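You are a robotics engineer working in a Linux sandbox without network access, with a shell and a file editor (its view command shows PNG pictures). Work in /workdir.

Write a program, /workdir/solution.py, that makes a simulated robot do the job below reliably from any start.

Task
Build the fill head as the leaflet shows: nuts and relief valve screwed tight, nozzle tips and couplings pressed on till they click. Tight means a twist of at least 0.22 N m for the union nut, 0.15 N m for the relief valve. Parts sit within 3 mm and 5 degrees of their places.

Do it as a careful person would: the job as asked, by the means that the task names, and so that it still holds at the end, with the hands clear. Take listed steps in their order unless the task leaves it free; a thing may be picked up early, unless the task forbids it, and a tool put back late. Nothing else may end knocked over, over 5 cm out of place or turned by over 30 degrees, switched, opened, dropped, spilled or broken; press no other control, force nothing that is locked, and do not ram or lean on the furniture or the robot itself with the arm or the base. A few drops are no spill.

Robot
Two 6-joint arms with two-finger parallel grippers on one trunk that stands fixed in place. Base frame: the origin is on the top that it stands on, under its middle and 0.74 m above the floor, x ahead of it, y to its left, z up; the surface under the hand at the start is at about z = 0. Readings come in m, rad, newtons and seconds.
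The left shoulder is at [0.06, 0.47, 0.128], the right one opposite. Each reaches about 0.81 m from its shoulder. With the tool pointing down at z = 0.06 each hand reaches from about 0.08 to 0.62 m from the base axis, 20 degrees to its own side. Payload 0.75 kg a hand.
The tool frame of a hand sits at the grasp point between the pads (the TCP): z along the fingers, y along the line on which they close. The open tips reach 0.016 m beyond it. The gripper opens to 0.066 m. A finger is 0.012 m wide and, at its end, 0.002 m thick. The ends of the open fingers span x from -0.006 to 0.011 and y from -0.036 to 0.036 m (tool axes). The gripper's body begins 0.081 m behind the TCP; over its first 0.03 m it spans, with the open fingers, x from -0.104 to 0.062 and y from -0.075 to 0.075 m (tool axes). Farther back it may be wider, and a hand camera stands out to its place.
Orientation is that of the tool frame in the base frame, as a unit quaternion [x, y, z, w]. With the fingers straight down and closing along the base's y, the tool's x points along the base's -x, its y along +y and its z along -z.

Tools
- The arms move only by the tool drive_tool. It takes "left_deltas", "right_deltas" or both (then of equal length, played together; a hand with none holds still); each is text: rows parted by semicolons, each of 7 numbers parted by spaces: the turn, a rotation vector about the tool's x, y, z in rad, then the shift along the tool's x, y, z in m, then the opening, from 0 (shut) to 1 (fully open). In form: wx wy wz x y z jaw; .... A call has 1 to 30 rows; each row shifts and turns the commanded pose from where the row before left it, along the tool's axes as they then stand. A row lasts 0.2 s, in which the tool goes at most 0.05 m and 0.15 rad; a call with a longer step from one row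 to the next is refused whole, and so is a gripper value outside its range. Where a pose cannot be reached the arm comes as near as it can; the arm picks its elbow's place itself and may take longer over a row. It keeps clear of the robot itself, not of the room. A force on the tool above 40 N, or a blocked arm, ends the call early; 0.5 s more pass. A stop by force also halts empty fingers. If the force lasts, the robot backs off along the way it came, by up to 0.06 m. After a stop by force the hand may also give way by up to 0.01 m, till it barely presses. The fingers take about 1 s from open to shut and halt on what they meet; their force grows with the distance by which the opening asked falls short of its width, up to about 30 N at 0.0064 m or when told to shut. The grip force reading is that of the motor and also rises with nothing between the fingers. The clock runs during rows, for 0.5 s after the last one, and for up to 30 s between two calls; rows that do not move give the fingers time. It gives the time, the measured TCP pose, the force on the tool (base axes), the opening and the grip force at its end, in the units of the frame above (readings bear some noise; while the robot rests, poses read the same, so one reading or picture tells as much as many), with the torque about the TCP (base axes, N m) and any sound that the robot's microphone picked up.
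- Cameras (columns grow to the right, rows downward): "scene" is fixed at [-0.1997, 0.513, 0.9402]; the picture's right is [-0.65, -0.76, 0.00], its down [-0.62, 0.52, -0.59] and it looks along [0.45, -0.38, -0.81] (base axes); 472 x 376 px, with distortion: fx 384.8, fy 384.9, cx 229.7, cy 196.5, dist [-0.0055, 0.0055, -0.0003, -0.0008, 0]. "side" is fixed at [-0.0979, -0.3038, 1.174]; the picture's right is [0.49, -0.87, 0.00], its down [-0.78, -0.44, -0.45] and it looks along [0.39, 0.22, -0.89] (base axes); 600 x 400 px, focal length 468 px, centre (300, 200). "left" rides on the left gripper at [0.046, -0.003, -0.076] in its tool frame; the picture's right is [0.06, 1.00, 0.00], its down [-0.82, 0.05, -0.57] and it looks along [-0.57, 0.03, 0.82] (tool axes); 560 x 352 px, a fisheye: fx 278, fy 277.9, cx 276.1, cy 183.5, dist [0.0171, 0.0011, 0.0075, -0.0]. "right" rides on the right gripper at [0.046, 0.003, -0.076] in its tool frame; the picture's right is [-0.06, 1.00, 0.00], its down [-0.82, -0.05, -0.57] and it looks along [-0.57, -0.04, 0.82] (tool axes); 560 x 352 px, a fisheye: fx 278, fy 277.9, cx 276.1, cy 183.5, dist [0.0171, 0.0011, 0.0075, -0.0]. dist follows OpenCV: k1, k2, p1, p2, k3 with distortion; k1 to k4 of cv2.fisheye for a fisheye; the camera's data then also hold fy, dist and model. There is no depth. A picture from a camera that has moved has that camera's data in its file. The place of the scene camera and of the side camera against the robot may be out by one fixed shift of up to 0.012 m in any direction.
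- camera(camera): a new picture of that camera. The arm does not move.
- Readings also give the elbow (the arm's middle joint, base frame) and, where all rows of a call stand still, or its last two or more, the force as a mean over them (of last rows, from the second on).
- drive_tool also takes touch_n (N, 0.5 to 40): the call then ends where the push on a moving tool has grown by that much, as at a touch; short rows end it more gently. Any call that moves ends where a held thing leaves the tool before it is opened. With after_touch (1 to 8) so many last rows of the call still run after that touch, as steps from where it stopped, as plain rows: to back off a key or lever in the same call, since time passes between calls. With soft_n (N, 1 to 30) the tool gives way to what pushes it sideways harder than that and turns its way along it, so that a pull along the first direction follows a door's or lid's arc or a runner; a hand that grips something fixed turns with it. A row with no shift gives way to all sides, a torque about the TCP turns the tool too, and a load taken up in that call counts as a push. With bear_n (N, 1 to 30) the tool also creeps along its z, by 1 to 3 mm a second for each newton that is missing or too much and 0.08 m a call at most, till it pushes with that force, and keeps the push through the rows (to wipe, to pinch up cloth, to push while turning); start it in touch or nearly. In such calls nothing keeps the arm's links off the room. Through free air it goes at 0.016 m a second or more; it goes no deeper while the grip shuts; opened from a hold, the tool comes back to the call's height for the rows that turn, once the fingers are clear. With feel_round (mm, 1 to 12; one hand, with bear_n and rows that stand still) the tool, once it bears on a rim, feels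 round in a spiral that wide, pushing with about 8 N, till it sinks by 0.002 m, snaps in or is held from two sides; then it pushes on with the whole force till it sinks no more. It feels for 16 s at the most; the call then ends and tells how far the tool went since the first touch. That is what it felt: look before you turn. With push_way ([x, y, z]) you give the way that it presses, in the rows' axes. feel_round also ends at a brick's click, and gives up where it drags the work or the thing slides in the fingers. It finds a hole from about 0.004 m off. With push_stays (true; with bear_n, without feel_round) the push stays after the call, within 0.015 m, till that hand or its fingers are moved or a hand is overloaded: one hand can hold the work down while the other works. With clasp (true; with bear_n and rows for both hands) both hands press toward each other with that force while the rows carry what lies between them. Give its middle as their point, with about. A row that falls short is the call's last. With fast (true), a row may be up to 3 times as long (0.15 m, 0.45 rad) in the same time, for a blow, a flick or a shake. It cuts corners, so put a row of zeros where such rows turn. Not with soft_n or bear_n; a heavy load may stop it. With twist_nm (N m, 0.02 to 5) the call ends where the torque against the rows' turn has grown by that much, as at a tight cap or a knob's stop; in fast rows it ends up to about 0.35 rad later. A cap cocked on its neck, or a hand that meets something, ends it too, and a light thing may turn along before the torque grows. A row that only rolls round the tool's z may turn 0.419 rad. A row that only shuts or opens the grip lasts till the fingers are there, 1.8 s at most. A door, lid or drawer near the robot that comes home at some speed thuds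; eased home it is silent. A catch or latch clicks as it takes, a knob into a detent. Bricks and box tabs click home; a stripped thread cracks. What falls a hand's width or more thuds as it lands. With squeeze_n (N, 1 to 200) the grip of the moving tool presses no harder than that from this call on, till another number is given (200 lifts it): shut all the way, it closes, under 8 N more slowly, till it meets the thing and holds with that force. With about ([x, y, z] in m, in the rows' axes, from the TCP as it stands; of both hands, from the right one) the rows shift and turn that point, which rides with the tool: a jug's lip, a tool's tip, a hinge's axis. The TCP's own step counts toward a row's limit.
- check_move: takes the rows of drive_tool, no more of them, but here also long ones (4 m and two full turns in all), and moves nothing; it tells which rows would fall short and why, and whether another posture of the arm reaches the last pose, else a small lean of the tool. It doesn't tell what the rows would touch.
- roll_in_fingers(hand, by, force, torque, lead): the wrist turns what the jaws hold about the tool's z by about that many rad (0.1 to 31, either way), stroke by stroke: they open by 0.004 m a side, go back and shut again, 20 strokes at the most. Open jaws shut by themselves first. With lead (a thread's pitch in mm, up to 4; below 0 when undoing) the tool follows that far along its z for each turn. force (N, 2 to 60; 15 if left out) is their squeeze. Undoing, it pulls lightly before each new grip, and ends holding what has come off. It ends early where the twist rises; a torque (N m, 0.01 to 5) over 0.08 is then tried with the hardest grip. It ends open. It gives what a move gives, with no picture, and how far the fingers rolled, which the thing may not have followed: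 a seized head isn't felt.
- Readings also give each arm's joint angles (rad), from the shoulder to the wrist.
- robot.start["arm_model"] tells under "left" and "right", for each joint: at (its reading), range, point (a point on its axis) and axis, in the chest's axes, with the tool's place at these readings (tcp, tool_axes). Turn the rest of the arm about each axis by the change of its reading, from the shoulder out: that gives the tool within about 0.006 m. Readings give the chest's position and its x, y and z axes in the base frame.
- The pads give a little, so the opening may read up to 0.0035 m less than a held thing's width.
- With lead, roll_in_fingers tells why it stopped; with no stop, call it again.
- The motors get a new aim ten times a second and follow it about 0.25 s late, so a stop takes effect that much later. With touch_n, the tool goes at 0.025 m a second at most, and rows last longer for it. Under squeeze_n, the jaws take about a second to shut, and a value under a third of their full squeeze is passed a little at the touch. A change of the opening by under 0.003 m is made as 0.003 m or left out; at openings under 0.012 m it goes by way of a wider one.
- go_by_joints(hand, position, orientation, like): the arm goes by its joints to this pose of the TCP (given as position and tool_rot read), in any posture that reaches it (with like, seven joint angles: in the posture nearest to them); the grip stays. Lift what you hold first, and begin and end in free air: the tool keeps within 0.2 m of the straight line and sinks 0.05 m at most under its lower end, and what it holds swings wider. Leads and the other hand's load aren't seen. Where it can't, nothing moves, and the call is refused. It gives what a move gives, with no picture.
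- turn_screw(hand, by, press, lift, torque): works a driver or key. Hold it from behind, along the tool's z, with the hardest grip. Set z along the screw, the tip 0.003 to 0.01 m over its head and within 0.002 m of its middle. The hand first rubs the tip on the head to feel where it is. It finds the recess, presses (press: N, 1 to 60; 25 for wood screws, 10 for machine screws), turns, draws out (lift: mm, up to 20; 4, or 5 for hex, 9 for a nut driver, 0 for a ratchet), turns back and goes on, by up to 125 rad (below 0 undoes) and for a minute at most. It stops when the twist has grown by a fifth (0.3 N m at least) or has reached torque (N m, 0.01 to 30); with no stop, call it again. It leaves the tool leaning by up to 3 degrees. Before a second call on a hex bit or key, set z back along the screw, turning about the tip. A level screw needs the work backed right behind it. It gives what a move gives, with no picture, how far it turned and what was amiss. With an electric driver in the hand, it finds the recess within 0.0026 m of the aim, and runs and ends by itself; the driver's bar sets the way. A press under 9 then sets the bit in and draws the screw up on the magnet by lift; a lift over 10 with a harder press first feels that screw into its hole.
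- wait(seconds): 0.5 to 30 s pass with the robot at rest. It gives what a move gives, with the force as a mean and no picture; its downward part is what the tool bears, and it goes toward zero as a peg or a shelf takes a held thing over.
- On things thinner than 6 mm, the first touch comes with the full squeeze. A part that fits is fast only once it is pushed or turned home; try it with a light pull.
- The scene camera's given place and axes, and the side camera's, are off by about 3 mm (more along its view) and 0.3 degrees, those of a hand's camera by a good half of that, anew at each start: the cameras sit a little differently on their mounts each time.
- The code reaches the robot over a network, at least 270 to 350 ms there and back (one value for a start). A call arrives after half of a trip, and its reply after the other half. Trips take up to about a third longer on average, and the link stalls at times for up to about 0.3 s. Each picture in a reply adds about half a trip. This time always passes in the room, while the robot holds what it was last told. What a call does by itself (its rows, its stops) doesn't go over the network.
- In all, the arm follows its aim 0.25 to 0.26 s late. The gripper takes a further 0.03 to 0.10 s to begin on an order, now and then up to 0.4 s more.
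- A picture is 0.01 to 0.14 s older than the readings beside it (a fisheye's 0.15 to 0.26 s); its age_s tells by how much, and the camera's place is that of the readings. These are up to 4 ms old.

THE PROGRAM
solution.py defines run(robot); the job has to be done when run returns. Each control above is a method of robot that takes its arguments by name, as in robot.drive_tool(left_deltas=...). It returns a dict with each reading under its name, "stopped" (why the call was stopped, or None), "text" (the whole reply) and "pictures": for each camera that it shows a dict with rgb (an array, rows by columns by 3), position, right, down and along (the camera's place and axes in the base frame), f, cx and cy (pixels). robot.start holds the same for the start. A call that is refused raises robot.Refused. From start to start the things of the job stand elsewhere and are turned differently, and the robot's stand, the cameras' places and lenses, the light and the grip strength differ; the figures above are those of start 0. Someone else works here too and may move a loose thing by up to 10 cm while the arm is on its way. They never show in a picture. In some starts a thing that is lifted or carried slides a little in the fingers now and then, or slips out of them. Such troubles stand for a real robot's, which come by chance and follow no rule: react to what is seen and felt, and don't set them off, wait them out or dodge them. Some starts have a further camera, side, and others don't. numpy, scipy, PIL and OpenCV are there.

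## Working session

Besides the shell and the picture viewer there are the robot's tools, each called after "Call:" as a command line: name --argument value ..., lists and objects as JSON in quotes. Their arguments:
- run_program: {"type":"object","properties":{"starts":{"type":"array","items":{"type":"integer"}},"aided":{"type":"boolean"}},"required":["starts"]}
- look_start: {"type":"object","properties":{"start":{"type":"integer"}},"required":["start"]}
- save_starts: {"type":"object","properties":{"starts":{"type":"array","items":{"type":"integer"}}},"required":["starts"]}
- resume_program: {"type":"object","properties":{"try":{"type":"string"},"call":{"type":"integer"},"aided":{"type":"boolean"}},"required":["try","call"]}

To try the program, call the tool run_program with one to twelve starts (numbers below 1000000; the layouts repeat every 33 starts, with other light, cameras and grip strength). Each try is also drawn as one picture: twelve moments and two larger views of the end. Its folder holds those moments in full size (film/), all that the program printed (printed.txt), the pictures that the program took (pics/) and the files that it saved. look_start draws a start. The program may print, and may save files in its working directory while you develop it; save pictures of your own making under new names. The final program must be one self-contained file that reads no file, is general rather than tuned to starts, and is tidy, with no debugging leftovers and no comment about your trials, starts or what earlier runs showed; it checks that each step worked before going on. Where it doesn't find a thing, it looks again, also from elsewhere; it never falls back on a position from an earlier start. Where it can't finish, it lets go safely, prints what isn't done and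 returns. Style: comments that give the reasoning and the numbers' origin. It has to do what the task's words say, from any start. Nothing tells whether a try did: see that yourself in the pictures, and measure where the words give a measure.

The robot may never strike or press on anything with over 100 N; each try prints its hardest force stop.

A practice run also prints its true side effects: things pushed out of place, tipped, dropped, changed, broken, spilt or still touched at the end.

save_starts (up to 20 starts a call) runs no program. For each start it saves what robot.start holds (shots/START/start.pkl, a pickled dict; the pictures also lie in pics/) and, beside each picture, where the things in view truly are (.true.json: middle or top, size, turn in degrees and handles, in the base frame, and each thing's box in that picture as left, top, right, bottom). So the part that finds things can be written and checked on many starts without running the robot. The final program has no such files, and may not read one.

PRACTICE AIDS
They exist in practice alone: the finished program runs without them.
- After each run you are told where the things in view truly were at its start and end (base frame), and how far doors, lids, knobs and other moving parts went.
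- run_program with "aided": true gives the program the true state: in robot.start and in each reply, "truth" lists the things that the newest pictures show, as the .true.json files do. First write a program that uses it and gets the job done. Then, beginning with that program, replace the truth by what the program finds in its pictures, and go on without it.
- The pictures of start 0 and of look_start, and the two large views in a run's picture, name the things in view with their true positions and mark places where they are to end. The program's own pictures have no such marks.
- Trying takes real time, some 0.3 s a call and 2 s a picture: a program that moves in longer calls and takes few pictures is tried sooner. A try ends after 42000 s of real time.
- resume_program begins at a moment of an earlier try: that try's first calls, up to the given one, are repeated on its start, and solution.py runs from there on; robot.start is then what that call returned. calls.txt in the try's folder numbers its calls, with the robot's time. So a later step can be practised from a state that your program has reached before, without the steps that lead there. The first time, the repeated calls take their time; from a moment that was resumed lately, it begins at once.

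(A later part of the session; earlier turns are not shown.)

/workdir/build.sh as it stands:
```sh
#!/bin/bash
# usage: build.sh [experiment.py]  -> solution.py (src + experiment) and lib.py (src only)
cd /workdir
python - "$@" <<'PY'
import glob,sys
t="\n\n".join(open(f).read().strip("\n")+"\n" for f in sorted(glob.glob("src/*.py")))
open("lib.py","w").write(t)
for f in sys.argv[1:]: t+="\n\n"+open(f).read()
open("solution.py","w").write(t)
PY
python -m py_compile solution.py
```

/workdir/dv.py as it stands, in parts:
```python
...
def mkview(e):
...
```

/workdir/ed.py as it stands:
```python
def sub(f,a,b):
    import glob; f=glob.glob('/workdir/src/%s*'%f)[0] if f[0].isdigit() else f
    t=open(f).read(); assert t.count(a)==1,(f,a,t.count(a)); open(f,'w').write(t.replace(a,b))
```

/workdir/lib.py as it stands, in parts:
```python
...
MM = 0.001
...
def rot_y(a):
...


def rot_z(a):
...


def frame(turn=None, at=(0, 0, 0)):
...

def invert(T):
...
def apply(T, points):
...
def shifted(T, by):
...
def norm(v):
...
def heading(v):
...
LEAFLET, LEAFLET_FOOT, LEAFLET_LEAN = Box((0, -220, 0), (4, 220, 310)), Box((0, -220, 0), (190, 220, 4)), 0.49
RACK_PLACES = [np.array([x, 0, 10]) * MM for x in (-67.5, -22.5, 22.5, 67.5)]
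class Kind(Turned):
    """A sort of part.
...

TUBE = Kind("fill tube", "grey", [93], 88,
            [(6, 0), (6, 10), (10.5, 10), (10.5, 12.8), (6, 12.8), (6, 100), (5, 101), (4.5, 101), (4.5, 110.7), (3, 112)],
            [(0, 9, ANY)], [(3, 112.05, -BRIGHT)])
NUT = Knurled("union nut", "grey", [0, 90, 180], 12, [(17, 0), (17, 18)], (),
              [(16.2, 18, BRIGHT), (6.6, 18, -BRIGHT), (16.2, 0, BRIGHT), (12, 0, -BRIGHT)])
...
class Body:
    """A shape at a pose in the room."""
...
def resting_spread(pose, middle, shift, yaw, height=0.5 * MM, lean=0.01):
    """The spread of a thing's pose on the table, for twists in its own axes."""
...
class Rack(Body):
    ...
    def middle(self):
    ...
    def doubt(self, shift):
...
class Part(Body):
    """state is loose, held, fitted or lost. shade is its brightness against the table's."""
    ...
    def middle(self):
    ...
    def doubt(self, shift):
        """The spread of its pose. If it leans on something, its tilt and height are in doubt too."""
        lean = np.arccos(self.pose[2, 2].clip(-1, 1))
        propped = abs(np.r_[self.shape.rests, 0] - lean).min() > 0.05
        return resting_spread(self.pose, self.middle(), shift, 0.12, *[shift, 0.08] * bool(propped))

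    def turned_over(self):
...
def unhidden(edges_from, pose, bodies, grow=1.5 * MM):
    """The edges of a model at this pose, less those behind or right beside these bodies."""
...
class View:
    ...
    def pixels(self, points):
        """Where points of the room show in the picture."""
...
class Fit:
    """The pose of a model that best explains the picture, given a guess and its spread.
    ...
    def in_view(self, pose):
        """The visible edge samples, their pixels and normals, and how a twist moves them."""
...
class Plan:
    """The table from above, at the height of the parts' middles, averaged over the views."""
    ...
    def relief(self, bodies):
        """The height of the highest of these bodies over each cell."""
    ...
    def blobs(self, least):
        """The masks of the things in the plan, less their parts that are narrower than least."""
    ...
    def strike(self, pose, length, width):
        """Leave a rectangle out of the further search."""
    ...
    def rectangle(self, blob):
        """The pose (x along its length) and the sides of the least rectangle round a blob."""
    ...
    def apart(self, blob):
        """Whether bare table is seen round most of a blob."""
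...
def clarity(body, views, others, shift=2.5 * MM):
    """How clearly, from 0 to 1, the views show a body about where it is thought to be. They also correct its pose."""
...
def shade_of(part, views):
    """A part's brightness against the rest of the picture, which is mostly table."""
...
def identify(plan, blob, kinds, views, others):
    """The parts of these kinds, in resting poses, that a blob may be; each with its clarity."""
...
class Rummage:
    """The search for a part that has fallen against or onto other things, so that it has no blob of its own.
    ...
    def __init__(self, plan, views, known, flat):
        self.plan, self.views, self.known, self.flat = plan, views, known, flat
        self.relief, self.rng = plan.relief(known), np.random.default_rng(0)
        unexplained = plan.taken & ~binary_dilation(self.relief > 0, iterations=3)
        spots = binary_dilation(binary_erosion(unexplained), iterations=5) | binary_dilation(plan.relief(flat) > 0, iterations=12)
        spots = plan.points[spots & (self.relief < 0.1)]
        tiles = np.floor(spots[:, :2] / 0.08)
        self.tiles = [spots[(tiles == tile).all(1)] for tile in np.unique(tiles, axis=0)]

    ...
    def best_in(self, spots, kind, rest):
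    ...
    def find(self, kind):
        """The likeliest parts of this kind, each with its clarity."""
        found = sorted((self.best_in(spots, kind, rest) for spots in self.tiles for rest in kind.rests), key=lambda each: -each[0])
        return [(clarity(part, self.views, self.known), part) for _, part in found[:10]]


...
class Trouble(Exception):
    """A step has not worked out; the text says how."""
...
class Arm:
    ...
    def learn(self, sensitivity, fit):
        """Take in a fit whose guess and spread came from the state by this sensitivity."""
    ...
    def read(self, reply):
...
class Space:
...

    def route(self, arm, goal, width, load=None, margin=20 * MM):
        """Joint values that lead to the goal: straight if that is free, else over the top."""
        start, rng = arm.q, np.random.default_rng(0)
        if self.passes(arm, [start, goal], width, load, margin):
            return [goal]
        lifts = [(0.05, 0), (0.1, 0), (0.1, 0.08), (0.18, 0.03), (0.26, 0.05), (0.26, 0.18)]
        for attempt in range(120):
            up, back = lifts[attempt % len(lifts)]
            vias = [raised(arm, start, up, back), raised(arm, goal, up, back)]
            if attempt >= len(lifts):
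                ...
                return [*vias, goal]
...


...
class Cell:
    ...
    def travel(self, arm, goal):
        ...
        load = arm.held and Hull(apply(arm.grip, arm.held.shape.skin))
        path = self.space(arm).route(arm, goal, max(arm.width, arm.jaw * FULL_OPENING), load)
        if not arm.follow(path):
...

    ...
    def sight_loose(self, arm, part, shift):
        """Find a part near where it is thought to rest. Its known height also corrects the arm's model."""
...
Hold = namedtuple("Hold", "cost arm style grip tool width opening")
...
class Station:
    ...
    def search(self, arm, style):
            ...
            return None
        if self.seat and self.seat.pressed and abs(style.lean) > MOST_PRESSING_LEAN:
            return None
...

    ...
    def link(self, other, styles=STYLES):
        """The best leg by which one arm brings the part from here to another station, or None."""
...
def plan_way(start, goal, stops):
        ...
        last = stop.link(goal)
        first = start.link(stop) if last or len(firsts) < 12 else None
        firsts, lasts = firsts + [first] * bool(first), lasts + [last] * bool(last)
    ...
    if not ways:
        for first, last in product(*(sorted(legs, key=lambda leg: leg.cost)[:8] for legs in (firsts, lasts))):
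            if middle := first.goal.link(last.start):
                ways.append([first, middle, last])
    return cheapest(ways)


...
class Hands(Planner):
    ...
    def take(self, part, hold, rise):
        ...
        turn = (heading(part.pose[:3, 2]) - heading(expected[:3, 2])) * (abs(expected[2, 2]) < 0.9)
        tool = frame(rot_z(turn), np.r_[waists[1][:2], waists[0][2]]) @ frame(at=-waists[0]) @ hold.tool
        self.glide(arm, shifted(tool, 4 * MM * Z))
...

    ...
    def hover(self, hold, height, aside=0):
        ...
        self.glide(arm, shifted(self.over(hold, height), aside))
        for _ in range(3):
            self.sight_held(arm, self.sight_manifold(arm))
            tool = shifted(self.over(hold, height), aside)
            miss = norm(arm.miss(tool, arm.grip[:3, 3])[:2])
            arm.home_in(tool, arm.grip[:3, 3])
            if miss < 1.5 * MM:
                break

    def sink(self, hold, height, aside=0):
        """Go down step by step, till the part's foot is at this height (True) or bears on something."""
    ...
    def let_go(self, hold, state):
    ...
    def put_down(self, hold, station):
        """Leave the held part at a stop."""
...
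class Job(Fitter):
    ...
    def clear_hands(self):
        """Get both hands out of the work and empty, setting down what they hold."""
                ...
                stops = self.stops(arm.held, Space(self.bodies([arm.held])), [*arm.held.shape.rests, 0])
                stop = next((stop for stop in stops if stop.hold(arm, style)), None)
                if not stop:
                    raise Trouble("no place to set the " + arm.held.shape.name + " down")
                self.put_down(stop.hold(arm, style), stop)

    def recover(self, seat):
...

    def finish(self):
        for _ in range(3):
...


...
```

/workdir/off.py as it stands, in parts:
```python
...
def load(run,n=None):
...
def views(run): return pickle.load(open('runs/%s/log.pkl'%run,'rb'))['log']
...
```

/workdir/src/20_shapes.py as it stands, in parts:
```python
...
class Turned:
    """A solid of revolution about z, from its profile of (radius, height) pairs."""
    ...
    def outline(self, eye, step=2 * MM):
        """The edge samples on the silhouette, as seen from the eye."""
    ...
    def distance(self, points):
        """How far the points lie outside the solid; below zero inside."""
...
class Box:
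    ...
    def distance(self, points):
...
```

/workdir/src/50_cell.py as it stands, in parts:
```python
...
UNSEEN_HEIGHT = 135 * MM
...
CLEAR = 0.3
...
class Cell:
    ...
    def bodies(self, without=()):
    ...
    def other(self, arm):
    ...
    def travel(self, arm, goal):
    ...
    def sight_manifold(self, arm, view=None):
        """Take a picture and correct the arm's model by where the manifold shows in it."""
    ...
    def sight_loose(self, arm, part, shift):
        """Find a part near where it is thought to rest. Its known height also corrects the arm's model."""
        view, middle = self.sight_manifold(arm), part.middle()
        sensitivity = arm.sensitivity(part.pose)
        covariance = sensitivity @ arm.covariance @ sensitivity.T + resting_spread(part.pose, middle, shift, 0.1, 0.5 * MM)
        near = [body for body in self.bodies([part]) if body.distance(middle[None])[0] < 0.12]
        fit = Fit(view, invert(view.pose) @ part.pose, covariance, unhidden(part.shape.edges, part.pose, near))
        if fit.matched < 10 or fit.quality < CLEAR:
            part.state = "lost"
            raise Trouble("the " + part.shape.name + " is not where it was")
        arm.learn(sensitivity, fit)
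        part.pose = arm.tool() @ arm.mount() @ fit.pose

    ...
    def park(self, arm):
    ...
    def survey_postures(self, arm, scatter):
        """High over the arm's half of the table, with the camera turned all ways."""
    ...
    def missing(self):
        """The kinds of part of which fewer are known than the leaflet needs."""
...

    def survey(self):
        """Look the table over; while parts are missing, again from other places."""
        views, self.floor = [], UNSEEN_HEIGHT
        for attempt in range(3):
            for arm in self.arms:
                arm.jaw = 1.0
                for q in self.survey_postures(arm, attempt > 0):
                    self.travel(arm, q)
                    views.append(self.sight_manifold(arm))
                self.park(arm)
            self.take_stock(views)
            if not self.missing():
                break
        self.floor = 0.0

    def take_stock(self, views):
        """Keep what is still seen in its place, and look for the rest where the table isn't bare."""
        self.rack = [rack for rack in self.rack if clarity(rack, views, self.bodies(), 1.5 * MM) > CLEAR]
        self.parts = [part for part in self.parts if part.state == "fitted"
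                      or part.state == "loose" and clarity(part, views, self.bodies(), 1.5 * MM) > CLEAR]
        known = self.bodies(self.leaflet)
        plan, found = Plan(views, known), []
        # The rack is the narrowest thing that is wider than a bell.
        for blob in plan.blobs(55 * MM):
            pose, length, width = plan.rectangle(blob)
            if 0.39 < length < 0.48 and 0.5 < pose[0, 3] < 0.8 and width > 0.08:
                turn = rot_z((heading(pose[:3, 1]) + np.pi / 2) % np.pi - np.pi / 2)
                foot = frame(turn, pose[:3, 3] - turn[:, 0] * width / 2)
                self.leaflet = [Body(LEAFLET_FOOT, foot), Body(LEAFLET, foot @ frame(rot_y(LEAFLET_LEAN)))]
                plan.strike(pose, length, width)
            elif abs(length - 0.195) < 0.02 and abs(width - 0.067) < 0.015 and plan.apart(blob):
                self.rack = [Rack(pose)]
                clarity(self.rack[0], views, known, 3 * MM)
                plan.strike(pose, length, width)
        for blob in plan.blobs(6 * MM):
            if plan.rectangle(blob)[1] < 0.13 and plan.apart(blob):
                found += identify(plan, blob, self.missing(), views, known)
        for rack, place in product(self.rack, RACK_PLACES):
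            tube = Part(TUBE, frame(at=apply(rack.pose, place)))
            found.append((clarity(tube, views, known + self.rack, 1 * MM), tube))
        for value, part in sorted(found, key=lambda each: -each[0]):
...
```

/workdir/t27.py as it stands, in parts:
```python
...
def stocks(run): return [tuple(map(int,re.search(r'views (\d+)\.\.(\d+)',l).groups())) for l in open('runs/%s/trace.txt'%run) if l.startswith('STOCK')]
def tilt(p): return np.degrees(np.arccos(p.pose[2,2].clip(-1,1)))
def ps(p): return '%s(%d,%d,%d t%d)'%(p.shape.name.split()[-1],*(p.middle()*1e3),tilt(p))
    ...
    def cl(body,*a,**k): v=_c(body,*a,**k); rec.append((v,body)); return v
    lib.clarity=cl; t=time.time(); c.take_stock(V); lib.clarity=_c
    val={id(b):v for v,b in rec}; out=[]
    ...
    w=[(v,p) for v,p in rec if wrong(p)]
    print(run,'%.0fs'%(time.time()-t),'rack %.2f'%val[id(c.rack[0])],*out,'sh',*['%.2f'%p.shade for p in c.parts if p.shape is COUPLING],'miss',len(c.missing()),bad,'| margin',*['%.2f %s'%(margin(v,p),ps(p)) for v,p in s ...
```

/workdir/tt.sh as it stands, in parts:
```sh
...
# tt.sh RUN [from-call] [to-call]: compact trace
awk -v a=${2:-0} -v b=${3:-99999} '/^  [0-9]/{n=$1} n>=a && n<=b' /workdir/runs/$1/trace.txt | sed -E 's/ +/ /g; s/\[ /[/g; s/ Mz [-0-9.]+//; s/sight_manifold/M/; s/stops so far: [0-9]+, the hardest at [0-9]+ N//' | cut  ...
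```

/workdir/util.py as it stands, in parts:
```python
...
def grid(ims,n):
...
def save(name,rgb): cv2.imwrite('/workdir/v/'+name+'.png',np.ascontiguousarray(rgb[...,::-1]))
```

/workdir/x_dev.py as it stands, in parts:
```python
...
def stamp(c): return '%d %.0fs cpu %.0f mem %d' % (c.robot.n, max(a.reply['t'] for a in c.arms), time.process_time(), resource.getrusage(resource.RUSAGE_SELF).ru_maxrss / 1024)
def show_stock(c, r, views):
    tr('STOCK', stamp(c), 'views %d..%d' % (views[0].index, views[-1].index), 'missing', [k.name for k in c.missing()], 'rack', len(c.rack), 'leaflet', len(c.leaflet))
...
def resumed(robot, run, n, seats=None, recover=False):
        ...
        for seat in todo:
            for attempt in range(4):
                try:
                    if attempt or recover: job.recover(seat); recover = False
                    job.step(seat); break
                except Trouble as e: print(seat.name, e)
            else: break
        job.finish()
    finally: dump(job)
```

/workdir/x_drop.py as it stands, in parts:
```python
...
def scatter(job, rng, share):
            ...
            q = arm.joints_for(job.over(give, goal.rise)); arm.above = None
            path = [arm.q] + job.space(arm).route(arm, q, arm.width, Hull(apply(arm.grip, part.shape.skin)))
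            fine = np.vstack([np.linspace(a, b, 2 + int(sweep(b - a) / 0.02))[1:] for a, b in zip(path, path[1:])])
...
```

View /workdir/v/m.png

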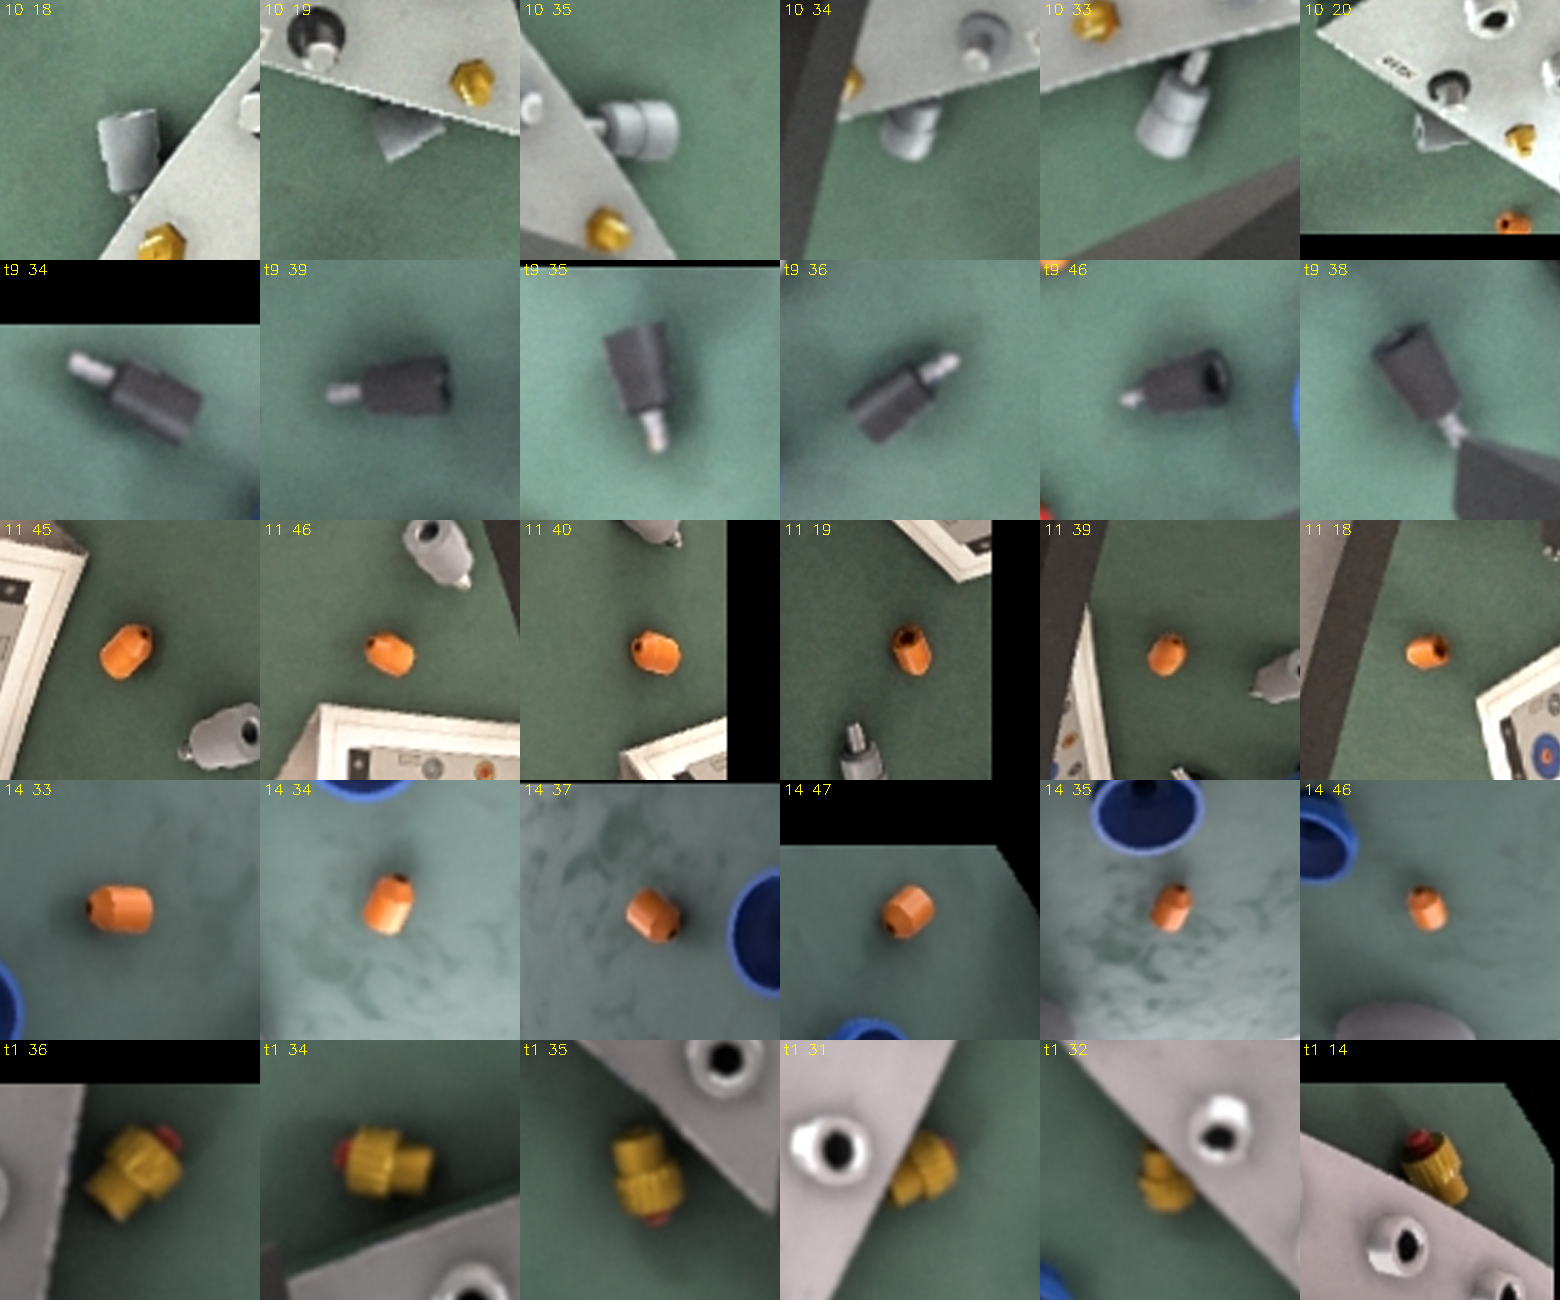

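```bash
cd /workdir; cat > /tmp/e3.py <<'EOF'
from ed import sub
s=open('src/50_cell.py').read()
a=s.index('    def survey(self):')
s=s[:a]+'''    def survey(self):
        """Look the table over; while parts are missing, again from other places, and heeding fainter signs."""
        views, self.floor = [], UNSEEN_HEIGHT
        try:
            for least in (0.5, 0.42, CLEAR):
                for arm in self.arms:
                    arm.jaw = 1.0
                    for q in self.survey_postures(arm, bool(views)):
                        self.travel(arm, q)
                        views.append(self.sight_manifold(arm))
                    self.park(arm)
                self.take_stock(views, least)
                if not self.missing():
                    break
        finally:
            self.floor = 0.0

    def take_stock(self, views, least):
        """Keep what is still seen in its place, and look for the rest where the table isn't bare."""
        self.rack = [rack for rack in self.rack if clarity(rack, views, self.bodies(), 1.5 * MM) > CLEAR]
        self.parts = [part for part in self.parts if part.state == "fitted"
                      or part.state == "loose" and clarity(part, views, self.bodies(), 1.5 * MM) > CLEAR]
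        known = self.bodies(self.leaflet)
        plan, found = Plan(views, known), []
        # The rack is the narrowest thing that is wider than a bell.
        for blob in plan.blobs(55 * MM):
            pose, length, width = plan.rectangle(blob)
            if 0.39 < length < 0.48 and 0.5 < pose[0, 3] < 0.8 and width > 0.08:
                turn = rot_z((heading(pose[:3, 1]) + np.pi / 2) % np.pi - np.pi / 2)
                foot = frame(turn, pose[:3, 3] - turn[:, 0] * width / 2)
                self.leaflet = [Body(LEAFLET_FOOT, foot), Body(LEAFLET, foot @ frame(rot_y(LEAFLET_LEAN)))]
                plan.strike(pose, length, width)
            elif abs(length - 0.195) < 0.02 and abs(width - 0.067) < 0.015 and plan.apart(blob):
                self.rack = [Rack(pose)]
                clarity(self.rack[0], views, known, 3 * MM)
                plan.strike(pose, length, width)
        for blob in plan.blobs(6 * MM):
            if plan.rectangle(blob)[1] < 0.13 and plan.apart(blob):
                found += identify(plan, blob, self.missing(), views, known)
        for rack, place in product(self.rack, RACK_PLACES):
            tube = Part(TUBE, frame(at=apply(rack.pose, place)))
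            found.append((clarity(tube, views, known + self.rack, 1 * MM), tube))
        self.admit(found, views, 0.5)
        for kind in self.missing():
            found += Rummage(plan, views, self.bodies(), self.plate[:2] + self.rack).find(kind)
        self.admit(found, views, least)

    def admit(self, found, views, least):
        """Take in the clearest of these parts, as many as are missing; no two can be in one place."""
        for value, part in sorted(found, key=lambda each: -each[0]):
            vacant = all(min(other.distance(part.middle()[None]), part.distance(other.middle()[None])) > 3 * MM for other in self.parts)
            if value > least and vacant and part.shape in self.missing():
                part.shade = shade_of(part, views)
                self.parts.append(part)
'''
open('src/50_cell.py','w').write(s)
sub('50','''                    arm.jaw = 1.0
                    for q in self.survey_postures(arm, bool(views)):''','''                    arm.jaw = 1.0
                    for q in self.survey_postures(arm, attempt > 0):''')
sub('50','for least in (0.5, 0.42, CLEAR):','for attempt, least in enumerate((0.5, 0.42, CLEAR)):')
sub('50','''        view, middle = self.sight_manifold(arm), part.middle()
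        sensitivity = arm.sensitivity(part.pose)
        covariance = sensitivity @ arm.covariance @ sensitivity.T + resting_spread(part.pose, middle, shift, 0.1, 0.5 * MM)
        near = [body for body in self.bodies([part]) if body.distance(middle[None])[0] < 0.12]
        fit = Fit(view, invert(view.pose) @ part.pose, covariance, unhidden(part.shape.edges, part.pose, near))
        if fit.matched < 10 or fit.quality < CLEAR:
            part.state = "lost"
            raise Trouble("the " + part.shape.name + " is not where it was")
        arm.learn(sensitivity, fit)
''','''        view = self.sight_manifold(arm)
        near = [body for body in self.bodies([part]) if body.distance(part.middle()[None])[0] < 0.12]

        def fit_of(guess):
            sensitivity = arm.sensitivity(guess.pose)
            covariance = sensitivity @ arm.covariance @ sensitivity.T + guess.doubt(shift)
            return Fit(view, invert(view.pose) @ guess.pose, covariance, unhidden(guess.edges, guess.pose, near))

        fit, reverse = fit_of(part), fit_of(part.turned_over())
        if reverse.quality > max(fit.quality + 0.1, 0.5):
            part.pose = view.pose @ reverse.pose
            raise Trouble("the " + part.shape.name + " lies the other way round")
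        if fit.matched < 10 or fit.quality < CLEAR:
            part.state = "lost"
            raise Trouble("the " + part.shape.name + " is not where it was")
        arm.learn(arm.sensitivity(part.pose), fit)
''')
sub('55','''        if self.seat and self.seat.pressed and''','''        # A nut's ends differ only by their holes, so the camera has to face its top before it may go on a tube.
        if kind is NUT and not standing and -1.2 < style.lean < 0:
            return None
        if self.seat and self.seat.pressed and''')
sub('60','np.r_[waists[1][:2], waists[0][2]])','waists[1])')
sub('x_dev.py','def show_stock(c, r, views):','def show_stock(c, r, views, least):')
sub('t27.py','c.take_stock(V)','c.take_stock(V,.5)')
sub('t27.py',"len(c.missing()),bad","[k.name for k in c.missing()],bad")
EOF
PYTHONPATH=. python /tmp/e3.py; ./build.sh
cat > t28.py <<'EOF'
# stock after the drops
from t27 import *
for spec in sys.argv[1:]:
    run,k=spec.split(':'); c=load(run,'survey'); c.parts=[]; c.rack=[Rack(r.pose) for r in c.rack]; L=views(run); a,b=stocks(run)[int(k)]
    V=[mkview(L[i]) for i in range(a,b+1)]; rec={}; _c=lib.clarity; rum=[]; _f=Rummage.find
    def cl(body,*a,**k): v=_c(body,*a,**k); rec[id(body)]=v; return v
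    def fi(s,kind): r=_f(s,kind); rum.extend(r); return r
    lib.clarity=cl; Rummage.find=fi; t=time.time(); c.take_stock(V,.5); lib.clarity=_c; Rummage.find=_f
    print(run,'%.0fs'%(time.time()-t),'missing',[k.name for k in c.missing()]); R=[p for v,p in rum]
    print('   ',*['%s%.2f%s'%(ps(p),rec[id(p)],'*'*(p in R)) for p in c.parts if p in R or rec[id(p)]<.6])
    print('    rejected',*['%s%.2f'%(ps(p),v) for v,p in sorted(rum,key=lambda e:-e[0]) if p not in c.parts][:5],flush=True)
EOF
(python t28.py 042_start{9,10,11}:1 > /tmp/o1 2>&1 &  python t28.py 042_start{12,13,14}:1 039_start8:0 > /tmp/o2 2>&1; wait); cat /tmp/o1 /tmp/o2
```

```text
042_start9 78s missing ['coupling']
    tube(148,-754,8 t92)0.54*
    rejected tube(165,-754,8 t92)0.47 coupling(414,-279,10 t97)0.47 coupling(268,-172,34 t0)0.43 tube(410,574,8 t92)0.42 tube(251,579,8 t92)0.40
042_start10 126s missing ['relief valve', 'can bell', 'coupling']
    tip(182,-135,8 t89)0.60 tip(371,-356,12 t0)0.87* bell(453,-136,14 t0)0.79*
    rejected bell(246,-164,22 t179)0.75 bell(246,-164,27 t179)0.73 bell(248,-165,35 t179)0.53 bell(248,-165,35 t179)0.53 coupling(137,-325,11 t98)0.46
042_start11 86s missing []
    bell(426,-49,15 t0)0.87* bell(378,-84,21 t64)0.59* coupling(440,2,11 t97)0.50*
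    rejected bell(378,-84,21 t64)0.59 bell(378,-84,20 t64)0.56 coupling(440,2,11 t97)0.50 bell(428,-40,21 t63)0.39 coupling(442,-47,23 t0)0.35
042_start12 49s missing []
    coupling(100,-317,11 t96)0.55 tube(311,322,13 t108)0.55*
    rejected tube(725,-387,8 t92)0.48 tube(311,320,12 t112)0.48 tube(203,625,8 t92)0.47 tube(234,625,8 t92)0.47 tube(557,-705,8 t92)0.46
042_start13 89s missing ['fill tube']
    coupling(391,-40,11 t95)0.50 nut(307,199,9 t0)0.86* tube(372,178,18 t106)0.50*
    rejected nut(307,199,9 t179)0.54 tube(376,268,16 t107)0.50 tube(-76,231,8 t92)0.43 tube(392,266,21 t107)0.43 tube(381,170,15 t101)0.42
042_start14 70s missing ['fill tube', 'coupling']
   
    rejected coupling(436,-295,11 t97)0.45 tube(356,298,22 t107)0.44 coupling(388,314,31 t104)0.43 tube(144,-656,8 t92)0.41 tube(165,-659,8 t92)0.40
039_start8 69s missing []
    tip(117,-178,8 t89)0.75* coupling(264,122,34 t1)0.50*
    rejected tip(120,-175,8 t89)0.44 tip(121,-177,11 t0)0.38 coupling(218,-655,11 t97)0.38 coupling(120,-179,11 t97)0.37 tip(226,74,29 t102)0.37
```

```bash
cd /workdir; cat > cv.py <<'EOF'
# cv.py RUN:stock:kind:x,y,z ... -> rummage near a point, and draw the clarity fits
from t27 import *
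def row(spec,size=260):
    run,k,kind,p=spec.split(':'); kind=getattr(lib,kind); p=np.array(eval(p))*1e-3; c=load(run,'survey'); c.parts=[]; c.rack=[Rack(r.pose) for r in c.rack]; L=views(run); a,b=stocks(run)[int(k)]
    V=[mkview(L[i]) for i in range(a,b+1)]; known=c.bodies(); clarity(c.rack[0],V,known,2e-3); plan=Plan(V,c.bodies(c.leaflet)); R=Rummage(plan,V,known,c.plate[:2]+c.rack)
    spots=plan.points[norm(plan.points[...,:2]-p[:2])<.03]; s,part=max((R.best_in(spots,kind,r) for r in kind.rests),key=lambda e:e[0]); fits=[]; _i=Fit.__init__
    def init(f,*a,**k): _i(f,*a,**k); fits.append(f)
    before=ps(part); Fit.__init__=init; v=clarity(part,V,known); Fit.__init__=_i; print(spec,'score %.2f'%s,before,ps(part),'%.2f'%v,*['%.2f/%d'%(f.quality,f.count) for f in fits]); out=[]
    for f in fits:
        uv=f.view.pixels(part.middle()); k=size/(kind.length*1300+30); M=np.array([[k,0,size/2-k*uv[0]],[0,k,size/2-k*uv[1]]])
        im=cv2.warpAffine(f.view.rgb,M,(size,size),flags=cv2.INTER_CUBIC).clip(0,255).astype(np.uint8)
        if hasattr(f,'samples'):
            for u,g in zip(f.in_view(f.pose)[1],np.resize(f.samples[:,2],999)): cv2.circle(im,tuple(np.int32(np.round(M@np.r_[u,1]))),1,(0,255,0) if g else (255,0,0),-1)
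        out.append(im)
    return out
util.save('m',util.grid(sum((row(s) for s in sys.argv[1:]),[]),5))
EOF
python cv.py 042_start9:1:COUPLING:414,-279,10 042_start14:1:TUBE:347,294,20 042_start13:1:TUBE:372,178,18 042_start9:1:TUBE:352,261,78 039_start8:0:COUPLING:264,122,34 042_start10:1:BELL:246,-164,22
```

```text
042_start9:1:COUPLING:414,-279,10 score 0.48 coupling(415,-279,11 t97) coupling(414,-279,10 t97) 0.47 0.50/114 0.52/138 0.44/126 0.47/134 0.51/141
042_start14:1:TUBE:347,294,20 score 0.71 tube(348,293,19 t105) tube(345,294,15 t106) 0.47 0.48/131 0.43/144 0.54/144 0.49/123 0.49/169
042_start13:1:TUBE:372,178,18 score 0.73 tube(371,178,19 t105) tube(372,179,17 t105) 0.48 0.53/166 0.47/156 0.47/165 0.55/109 0.49/117
042_start9:1:TUBE:352,261,78 score 0.46 tube(354,260,30 t92) tube(355,259,29 t93) 0.26 0.43/157 0.22/176 0.29/155 0.13/105 0.24/166
039_start8:0:COUPLING:264,122,34 score 0.41 coupling(258,110,54 t97) coupling(257,111,54 t97) 0.38 0.38/140 0.40/123 0.38/140 0.42/143 0.39/142
042_start10:1:BELL:246,-164,22 score 0.80 bell(245,-164,29 t179) bell(246,-164,27 t179) 0.73 0.79/81 0.81/95 0.93/94 0.62/95 0.67/97
```

View /workdir/v/m.png

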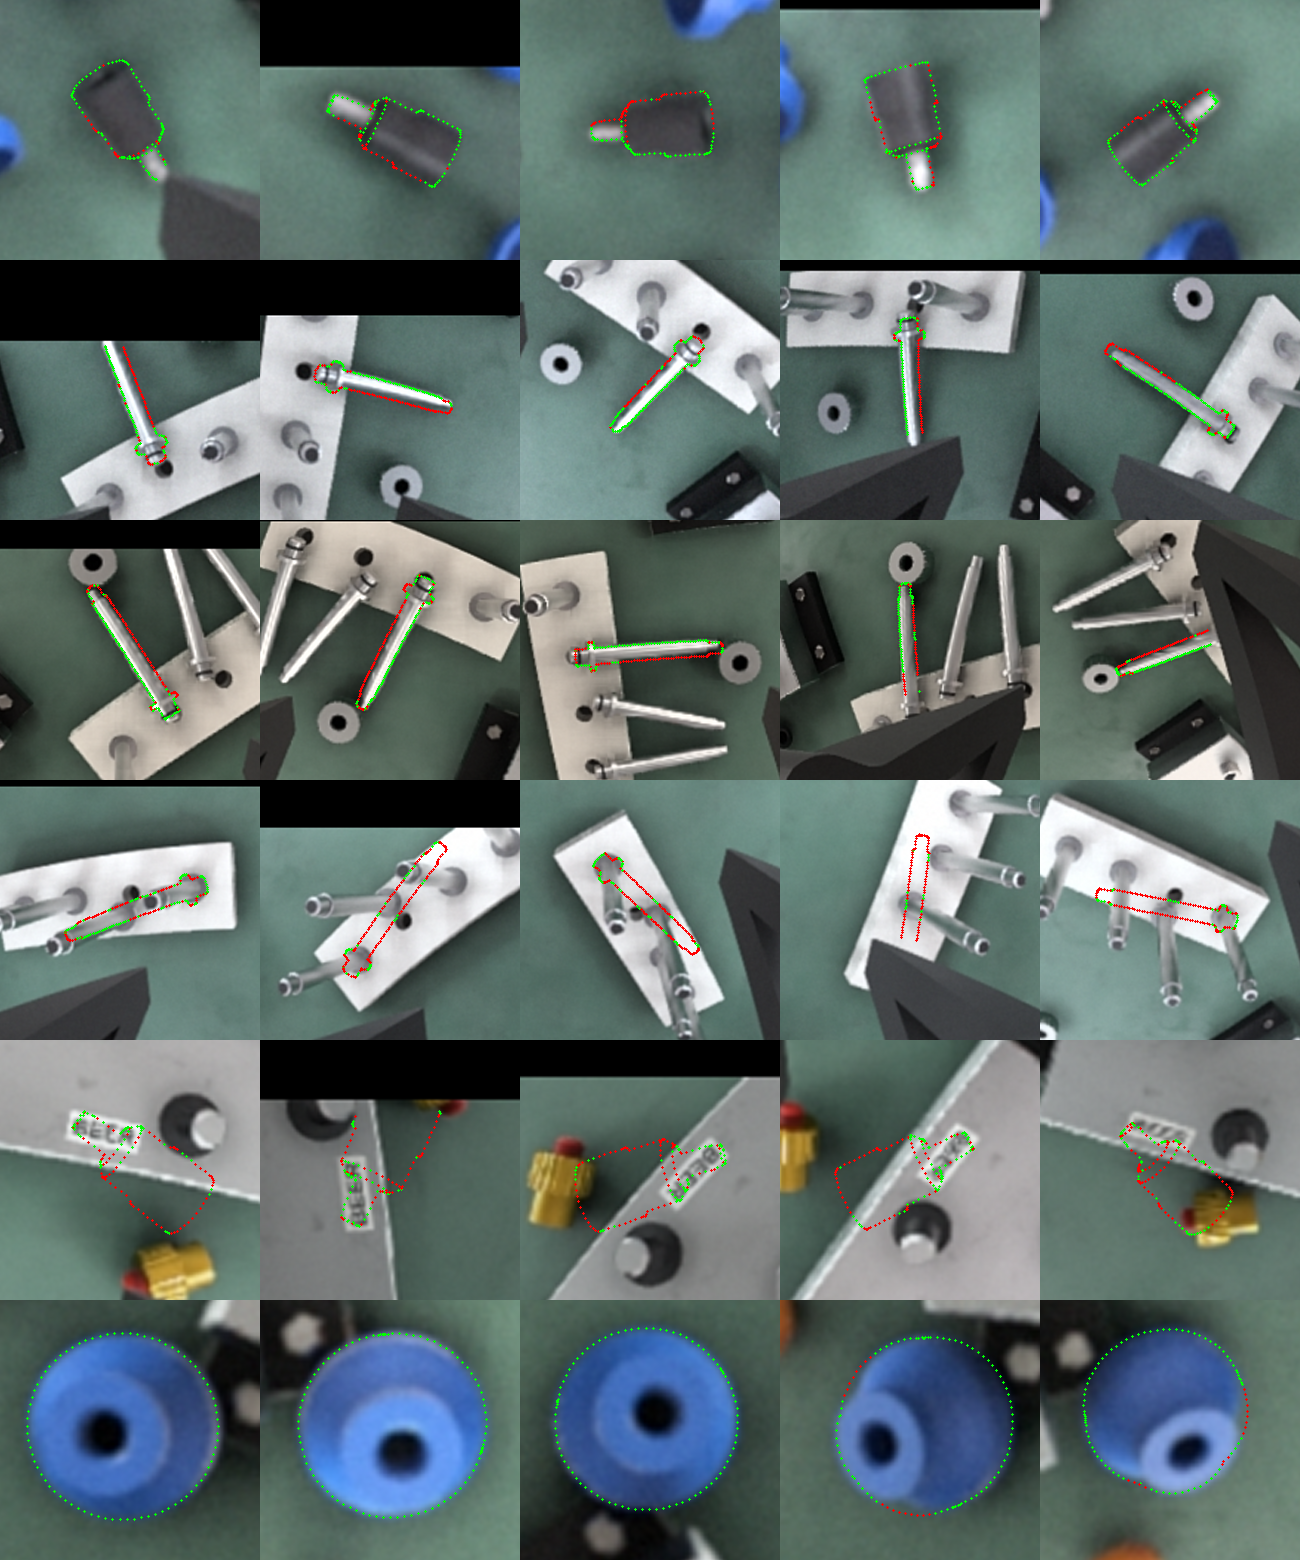

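```bash
cd /workdir; cat > /tmp/e4.py <<'EOF'
from ed import sub
sub('35','''        unexplained = plan.taken & ~binary_dilation(self.relief > 0, iterations=3)
        spots = binary_dilation(binary_erosion(unexplained), iterations=5) | binary_dilation(plan.relief(flat) > 0, iterations=12)
''','''        labels, _ = label(binary_erosion(plan.taken & ~binary_dilation(self.relief > 0, iterations=3)))
        # What is larger than a heap of parts, or runs out of the plan, is the floor beyond the table.
        small = np.bincount(labels.ravel()) * plan.STEP ** 2 < 0.006
        small[np.r_[labels[1], labels[-2], labels[:, 1], labels[:, -2]]] = False
        spots = binary_dilation(small[labels], iterations=5) | binary_dilation(plan.relief(flat) > 0, iterations=12)
''')
sub('35','''        found = sorted((self.best_in(spots, kind, rest) for spots in self.tiles for rest in kind.rests), key=lambda each: -each[0])
        return [(clarity(part, self.views, self.known), part) for _, part in found[:10]]
''','''        found = [self.best_in(spots, kind, rest) for spots in self.tiles for rest in {0, *kind.rests}]
        # The best of so many poses looks fair by chance, so it has to be clearer than a part with a blob of its own.
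        return [((score + clarity(part, self.views, self.known)) / 2 - 0.1, part)
                for score, part in sorted(found, key=lambda each: -each[0])[:8]]
''')
sub('50','(0.5, 0.42, CLEAR)','(0.44, 0.37, CLEAR)')
sub('50','self.admit(found, views, 0.5)','self.admit(found, views, 0.44)')
sub('50','''            if value > least and vacant and part.shape in self.missing():''','''            reach = min(norm((part.middle() - arm.shoulder)[:2]) for arm in self.arms)
            if value > least and vacant and 0.12 < reach < 0.68 and part.middle()[0] > 0 and part.shape in self.missing():''')
sub('25','''TUBE = Kind("fill tube"''','''class Polished(Kind):
    """Lying, a steel tube mirrors the table with its flanks, and looks thinner by a quarter."""

    def marks(self, eye, lying):
        return super().marks(eye, lying) if not lying else [Turned(self.profile / MM * [THIN, 1]).outline(eye)]


THIN = 0.75
TUBE = Polished("fill tube"''')
sub('t28.py','V,.5','V,.44'); sub('t27.py','V,.5','V,.44')
sub('t28.py','rum.extend(r)','rum.extend(r); rec.update({id(p):v for v,p in r})')
EOF
PYTHONPATH=. python /tmp/e4.py; ./build.sh; python - <<'EOF'
from t27 import *
cases=[]
for run,k in (('042_start14',1),('042_start13',1),('042_start12',1),('042_start10',1),('042_start11',1),('042_start9',1)):
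    c=load(run,'dropped'); L=views(run); a,b=stocks(run)[k]; V=[mkview(L[i]) for i in range(a,b+1)]
    T=[p for p in c.parts if p.shape is TUBE and abs(p.pose[2,2])<.5]
    c.parts=[]; c.rack=[Rack(r.pose) for r in c.rack]; known=c.bodies(); plan=Plan(V,c.bodies(c.leaflet)); R=Rummage(plan,V,known,c.plate[:2]+c.rack)
    pts=[p.middle() for p in T]+{'14':[np.array([.347,.294,0])],'13':[np.array([.372,.178,0]),np.array([.376,.268,0])],'12':[np.array([.311,.322,0])]}.get(run[-2:],[])
    for p in pts:
        s,part=R.best_in(plan.points[norm(plan.points[...,:2]-p[:2])<.02],TUBE,TUBE.rests[0]); o=[]
        for th in (1,.9,.82,.75,.68):
            lib.THIN=th; q=Part(TUBE,part.pose); o.append('%.2f'%clarity(q,V,known))
        lib.THIN=.75; print(run,ps(q),'%.2f'%s,*o,'rev %.2f'%clarity(q.turned_over(),V,known))
EOF
```

```text
042_start14 tube(360,294,20 t99) 0.77 0.44 0.42 0.45 0.52 0.51 rev 0.44
042_start14 tube(358,303,20 t107) 0.83 0.43 0.40 0.43 0.42 0.39 rev 0.41
042_start13 tube(349,234,8 t92) 0.97 0.27 0.43 0.45 0.43 0.43 rev 0.34
042_start13 tube(335,196,8 t92) 0.98 0.20 0.35 0.39 0.26 0.16 rev 0.12
042_start13 tube(383,275,19 t105) 0.82 0.32 0.35 0.35 0.22 0.23 rev 0.18
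042_start13 tube(363,183,8 t92) 0.96 0.20 0.30 0.35 0.24 0.18 rev 0.13
042_start13 tube(389,282,19 t102) 0.80 0.41 0.37 0.50 0.39 0.36 rev 0.22
042_start12 tube(718,-349,8 t92) 0.45 0.49 0.18 0.16 0.15 0.00 rev 0.22
042_start12 tube(324,325,19 t107) 0.82 0.43 0.42 0.52 0.43 0.34 rev 0.41
042_start9 tube(136,-398,8 t92) 0.34 0.30 0.30 0.31 0.31 0.28 rev 0.24
```

```bash
cd /workdir; cat > /tmp/e5.py <<'EOF'
from ed import sub
sub('25','''    """Lying, a steel tube mirrors the table with its flanks, and looks thinner by a quarter."""

    def marks(self, eye, lying):
        return super().marks(eye, lying) if not lying else [Turned(self.profile / MM * [THIN, 1]).outline(eye)]


THIN = 0.75
''','''    """Lying, a steel tube mirrors the table with its flanks; its ends tell more, so they count more."""

    def marks(self, eye, lying):
        found = np.vstack(super().marks(eye, lying))
        return [found[(abs(found[:, 5]) < 0.99) | (np.arange(len(found)) % (3 if lying else 1) == 0)]]


''')
sub('25','*[shift, 0.08] * bool(propped))','*[1.5 * MM, 0.05] * bool(propped))')
sub('t28.py',"in R or rec","in R or p.shape is TUBE and tilt(p)>9 or rec")
EOF
PYTHONPATH=. python /tmp/e5.py; ./build.sh; (python t28.py 042_start{9,10,11}:1 > /tmp/o1 2>&1 &  python t28.py 042_start{12,13,14}:1 039_start8:0 > /tmp/o2 2>&1; wait); cat /tmp/o1 /tmp/o2; for s in 10 13 14; do grep -m14 "true" runs/042_start$s/trace.txt | sed -E 's/ +/ /g; s/true //; s/tilt None//' | tr '\n' ';'; echo; done
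```

```text
042_start9 36s missing []
    coupling(414,-279,10 t95)0.47 tube(350,262,77 t0)0.54*
    rejected tube(266,-188,51 t86)0.25 tube(326,233,23 t113)0.24 tube(239,-158,35 t125)0.24 tube(266,-179,98 t0)0.23 tube(383,229,33 t99)0.23
042_start10 60s missing ['coupling']
    tip(182,-135,8 t89)0.60 valve(139,-330,12 t89)0.45 tip(371,-356,12 t0)0.83* bell(453,-136,14 t0)0.74* bell(397,-127,16 t179)0.48*
    rejected bell(397,-127,16 t179)0.48 tip(371,-357,8 t90)0.42 bell(246,-164,27 t179)0.39 bell(246,-164,27 t179)0.39 coupling(376,-357,23 t0)0.37
042_start11 65s missing ['can bell', 'coupling']
    bell(426,-49,15 t0)0.77*
    rejected bell(378,-84,21 t64)0.42 bell(378,-84,21 t64)0.41 coupling(440,2,11 t97)0.40 bell(428,-40,21 t63)0.37 coupling(262,116,33 t0)0.34
042_start12 67s missing ['can bell']
    coupling(100,-317,11 t96)0.55 tube(311,322,17 t107)0.44*
    rejected bell(-32,-207,14 t179)0.62 tube(312,322,18 t106)0.42 tube(312,322,18 t106)0.42 tube(312,323,17 t105)0.41 bell(-20,-210,20 t63)0.26
042_start13 58s missing ['fill tube']
    coupling(391,-40,11 t95)0.50 nut(307,199,9 t0)0.82* tube(372,179,19 t106)0.48*
    rejected nut(307,199,9 t179)0.46 tube(376,268,17 t108)0.44 tube(422,216,28 t93)0.41 tube(408,177,76 t0)0.34 nut(339,258,17 t90)0.33
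042_start14 35s missing ['fill tube']
    coupling(436,-295,11 t95)0.45
    rejected tube(354,297,19 t106)0.38 tube(408,345,27 t92)0.28 tube(394,319,75 t0)0.28 tube(365,335,23 t99)0.28 tube(394,319,75 t0)0.27
039_start8 30s missing []
    coupling(402,16,11 t94)0.46 tip(117,-178,8 t89)0.71*
    rejected tip(120,-175,12 t0)0.36 tip(115,-172,8 t89)0.32 tip(117,-173,12 t0)0.24 tip(264,101,51 t90)0.07 tip(333,-151,11 t0)0.06

 can bell [ 274. -527. 15.] tilt 0; can bell [ 284. -290. 15.] tilt 0; can bell [ 412. -236. 15.] tilt 0; can bell [ 420. -110. 15.] tilt 0; fill tube [371. 228. 20.] tilt 107; fill tube [374. 176. 21.] tilt 108; fill tube [376. 267. 20.] tilt 107; fill tube [423. 126. 66.] tilt 0; nozzle tip [ 212. -227. 9.] tilt 90; nozzle tip [ 215. -476. 9.] tilt 90; nozzle tip [ 503. -396. 9.] tilt 90; nozzle tip [ 563. -308. 9.] tilt 90; union nut [120. 311. 9.] tilt 0; union nut [209. 420. 9.] tilt 0;
 can bell [ 228. -115. 15.] tilt 0; can bell [ 378. -333. 15.] tilt 0; can bell [392. -85. 15.] tilt 0; can bell [399. 78. 15.] tilt 0; fill tube [347. 294. 20.] tilt 107; fill tube [390. 392. 66.] tilt 0; fill tube [398. 347. 66.] tilt 0; fill tube [414. 259. 66.] tilt 0; nozzle tip [ 95. -136. 9.] tilt 90; nozzle tip [ 258. -484. 9.] tilt 90; nozzle tip [ 415. -204. 9.] tilt 90; nozzle tip [521. -17. 9.] tilt 90; union nut [39. 92. 9.] tilt 0; union nut [188. 160. 9.] tilt 0;
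```

```bash
cd /workdir; cat > /tmp/e6.py <<'EOF'
from ed import sub
sub('50','part.middle()[0] > 0 and','part.middle()[0] > -0.05 and')
sub('55','len(firsts) < 12 else','len(firsts) < 24 else')
sub('55','''        for first, last in product(*(sorted(legs, key=lambda leg: leg.cost)[:8] for legs in (firsts, lasts))):
            if middle := first.goal.link(last.start):
                ways.append([first, middle, last])
''','''        pairs = sorted(product(firsts, lasts), key=lambda pair: pair[0].cost + pair[1].cost)
        ways = islice(([first, middle, last] for first, last in pairs if (middle := first.goal.link(last.start))), 12)
''')
sub('45','''    def route(self, arm, goal, width, load=None, margin=20 * MM):''','''    def route(self, arm, goal, width, load, rng, margin=20 * MM):''')
sub('45','start, rng = arm.q, np.random.default_rng(0)','start = arm.q')
sub('50','FULL_OPENING), load)','FULL_OPENING), load, self.rng)')
sub('x_drop.py','part.shape.skin)))','part.shape.skin)), job.rng)')
sub('70','''                stop = next((stop for stop in stops if stop.hold(arm, style)), None)
                if not stop:
                    raise Trouble("no place to set the " + arm.held.shape.name + " down")
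                self.put_down(stop.hold(arm, style), stop)
''','''                stops = (stop for stop in stops if stop.hold(arm, style))
                # A place that has come to nothing is passed over the next time.
                stop = next(islice(stops, self.failures[arm.held], None), None)
                self.failures[arm.held] += 1
                if not stop:
                    raise Trouble("no place to set the " + arm.held.shape.name + " down")
                self.put_down(stop.hold(arm, style), stop)
''')
sub('70','''        for _ in range(3):
            try:
                self.clear_hands()
                for arm in self.arms:
                    self.park(arm)
                return
''','''        for attempt in range(4):
            try:
                for arm in self.arms if attempt > 1 else ():
                    self.release(arm)
                self.clear_hands()
                for arm in self.arms:
                    self.park(arm)
                return
''')
sub('70','''    def finish(self):''','''    def release(self, arm):
        """With no place to bring a part to, lower it where the hand is till it bears, and let go."""
        if arm.held:
            tool = arm.above = arm.tool()
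            lowest = apply(tool @ arm.grip, arm.held.shape.skin)[:, 2].min()
            hold = Hold(0, arm, arm.style, arm.grip, shifted(tool, -lowest * Z), arm.width, arm.width + 8 * MM)
            self.sink(hold, 0)
            self.let_go(hold, "lost")

    def finish(self):''')
EOF
PYTHONPATH=. python /tmp/e6.py; ./build.sh x_dev.py; grep -n "route(" *.py | grep -v "^lib\|^solution" | cut -c1-100
(nohup python t24.py 1 3000 > /tmp/t24.out 2>&1 &)
```

```text
fake.py:10:        r=c.space(a).route(a,q,0.066); a.q=q; print(len(r),round(c.space(a).gap(a,q,.066)
x_drop.py:24:            path = [arm.q] + job.space(arm).route(arm, q, arm.width, Hull(apply(arm.gri
```

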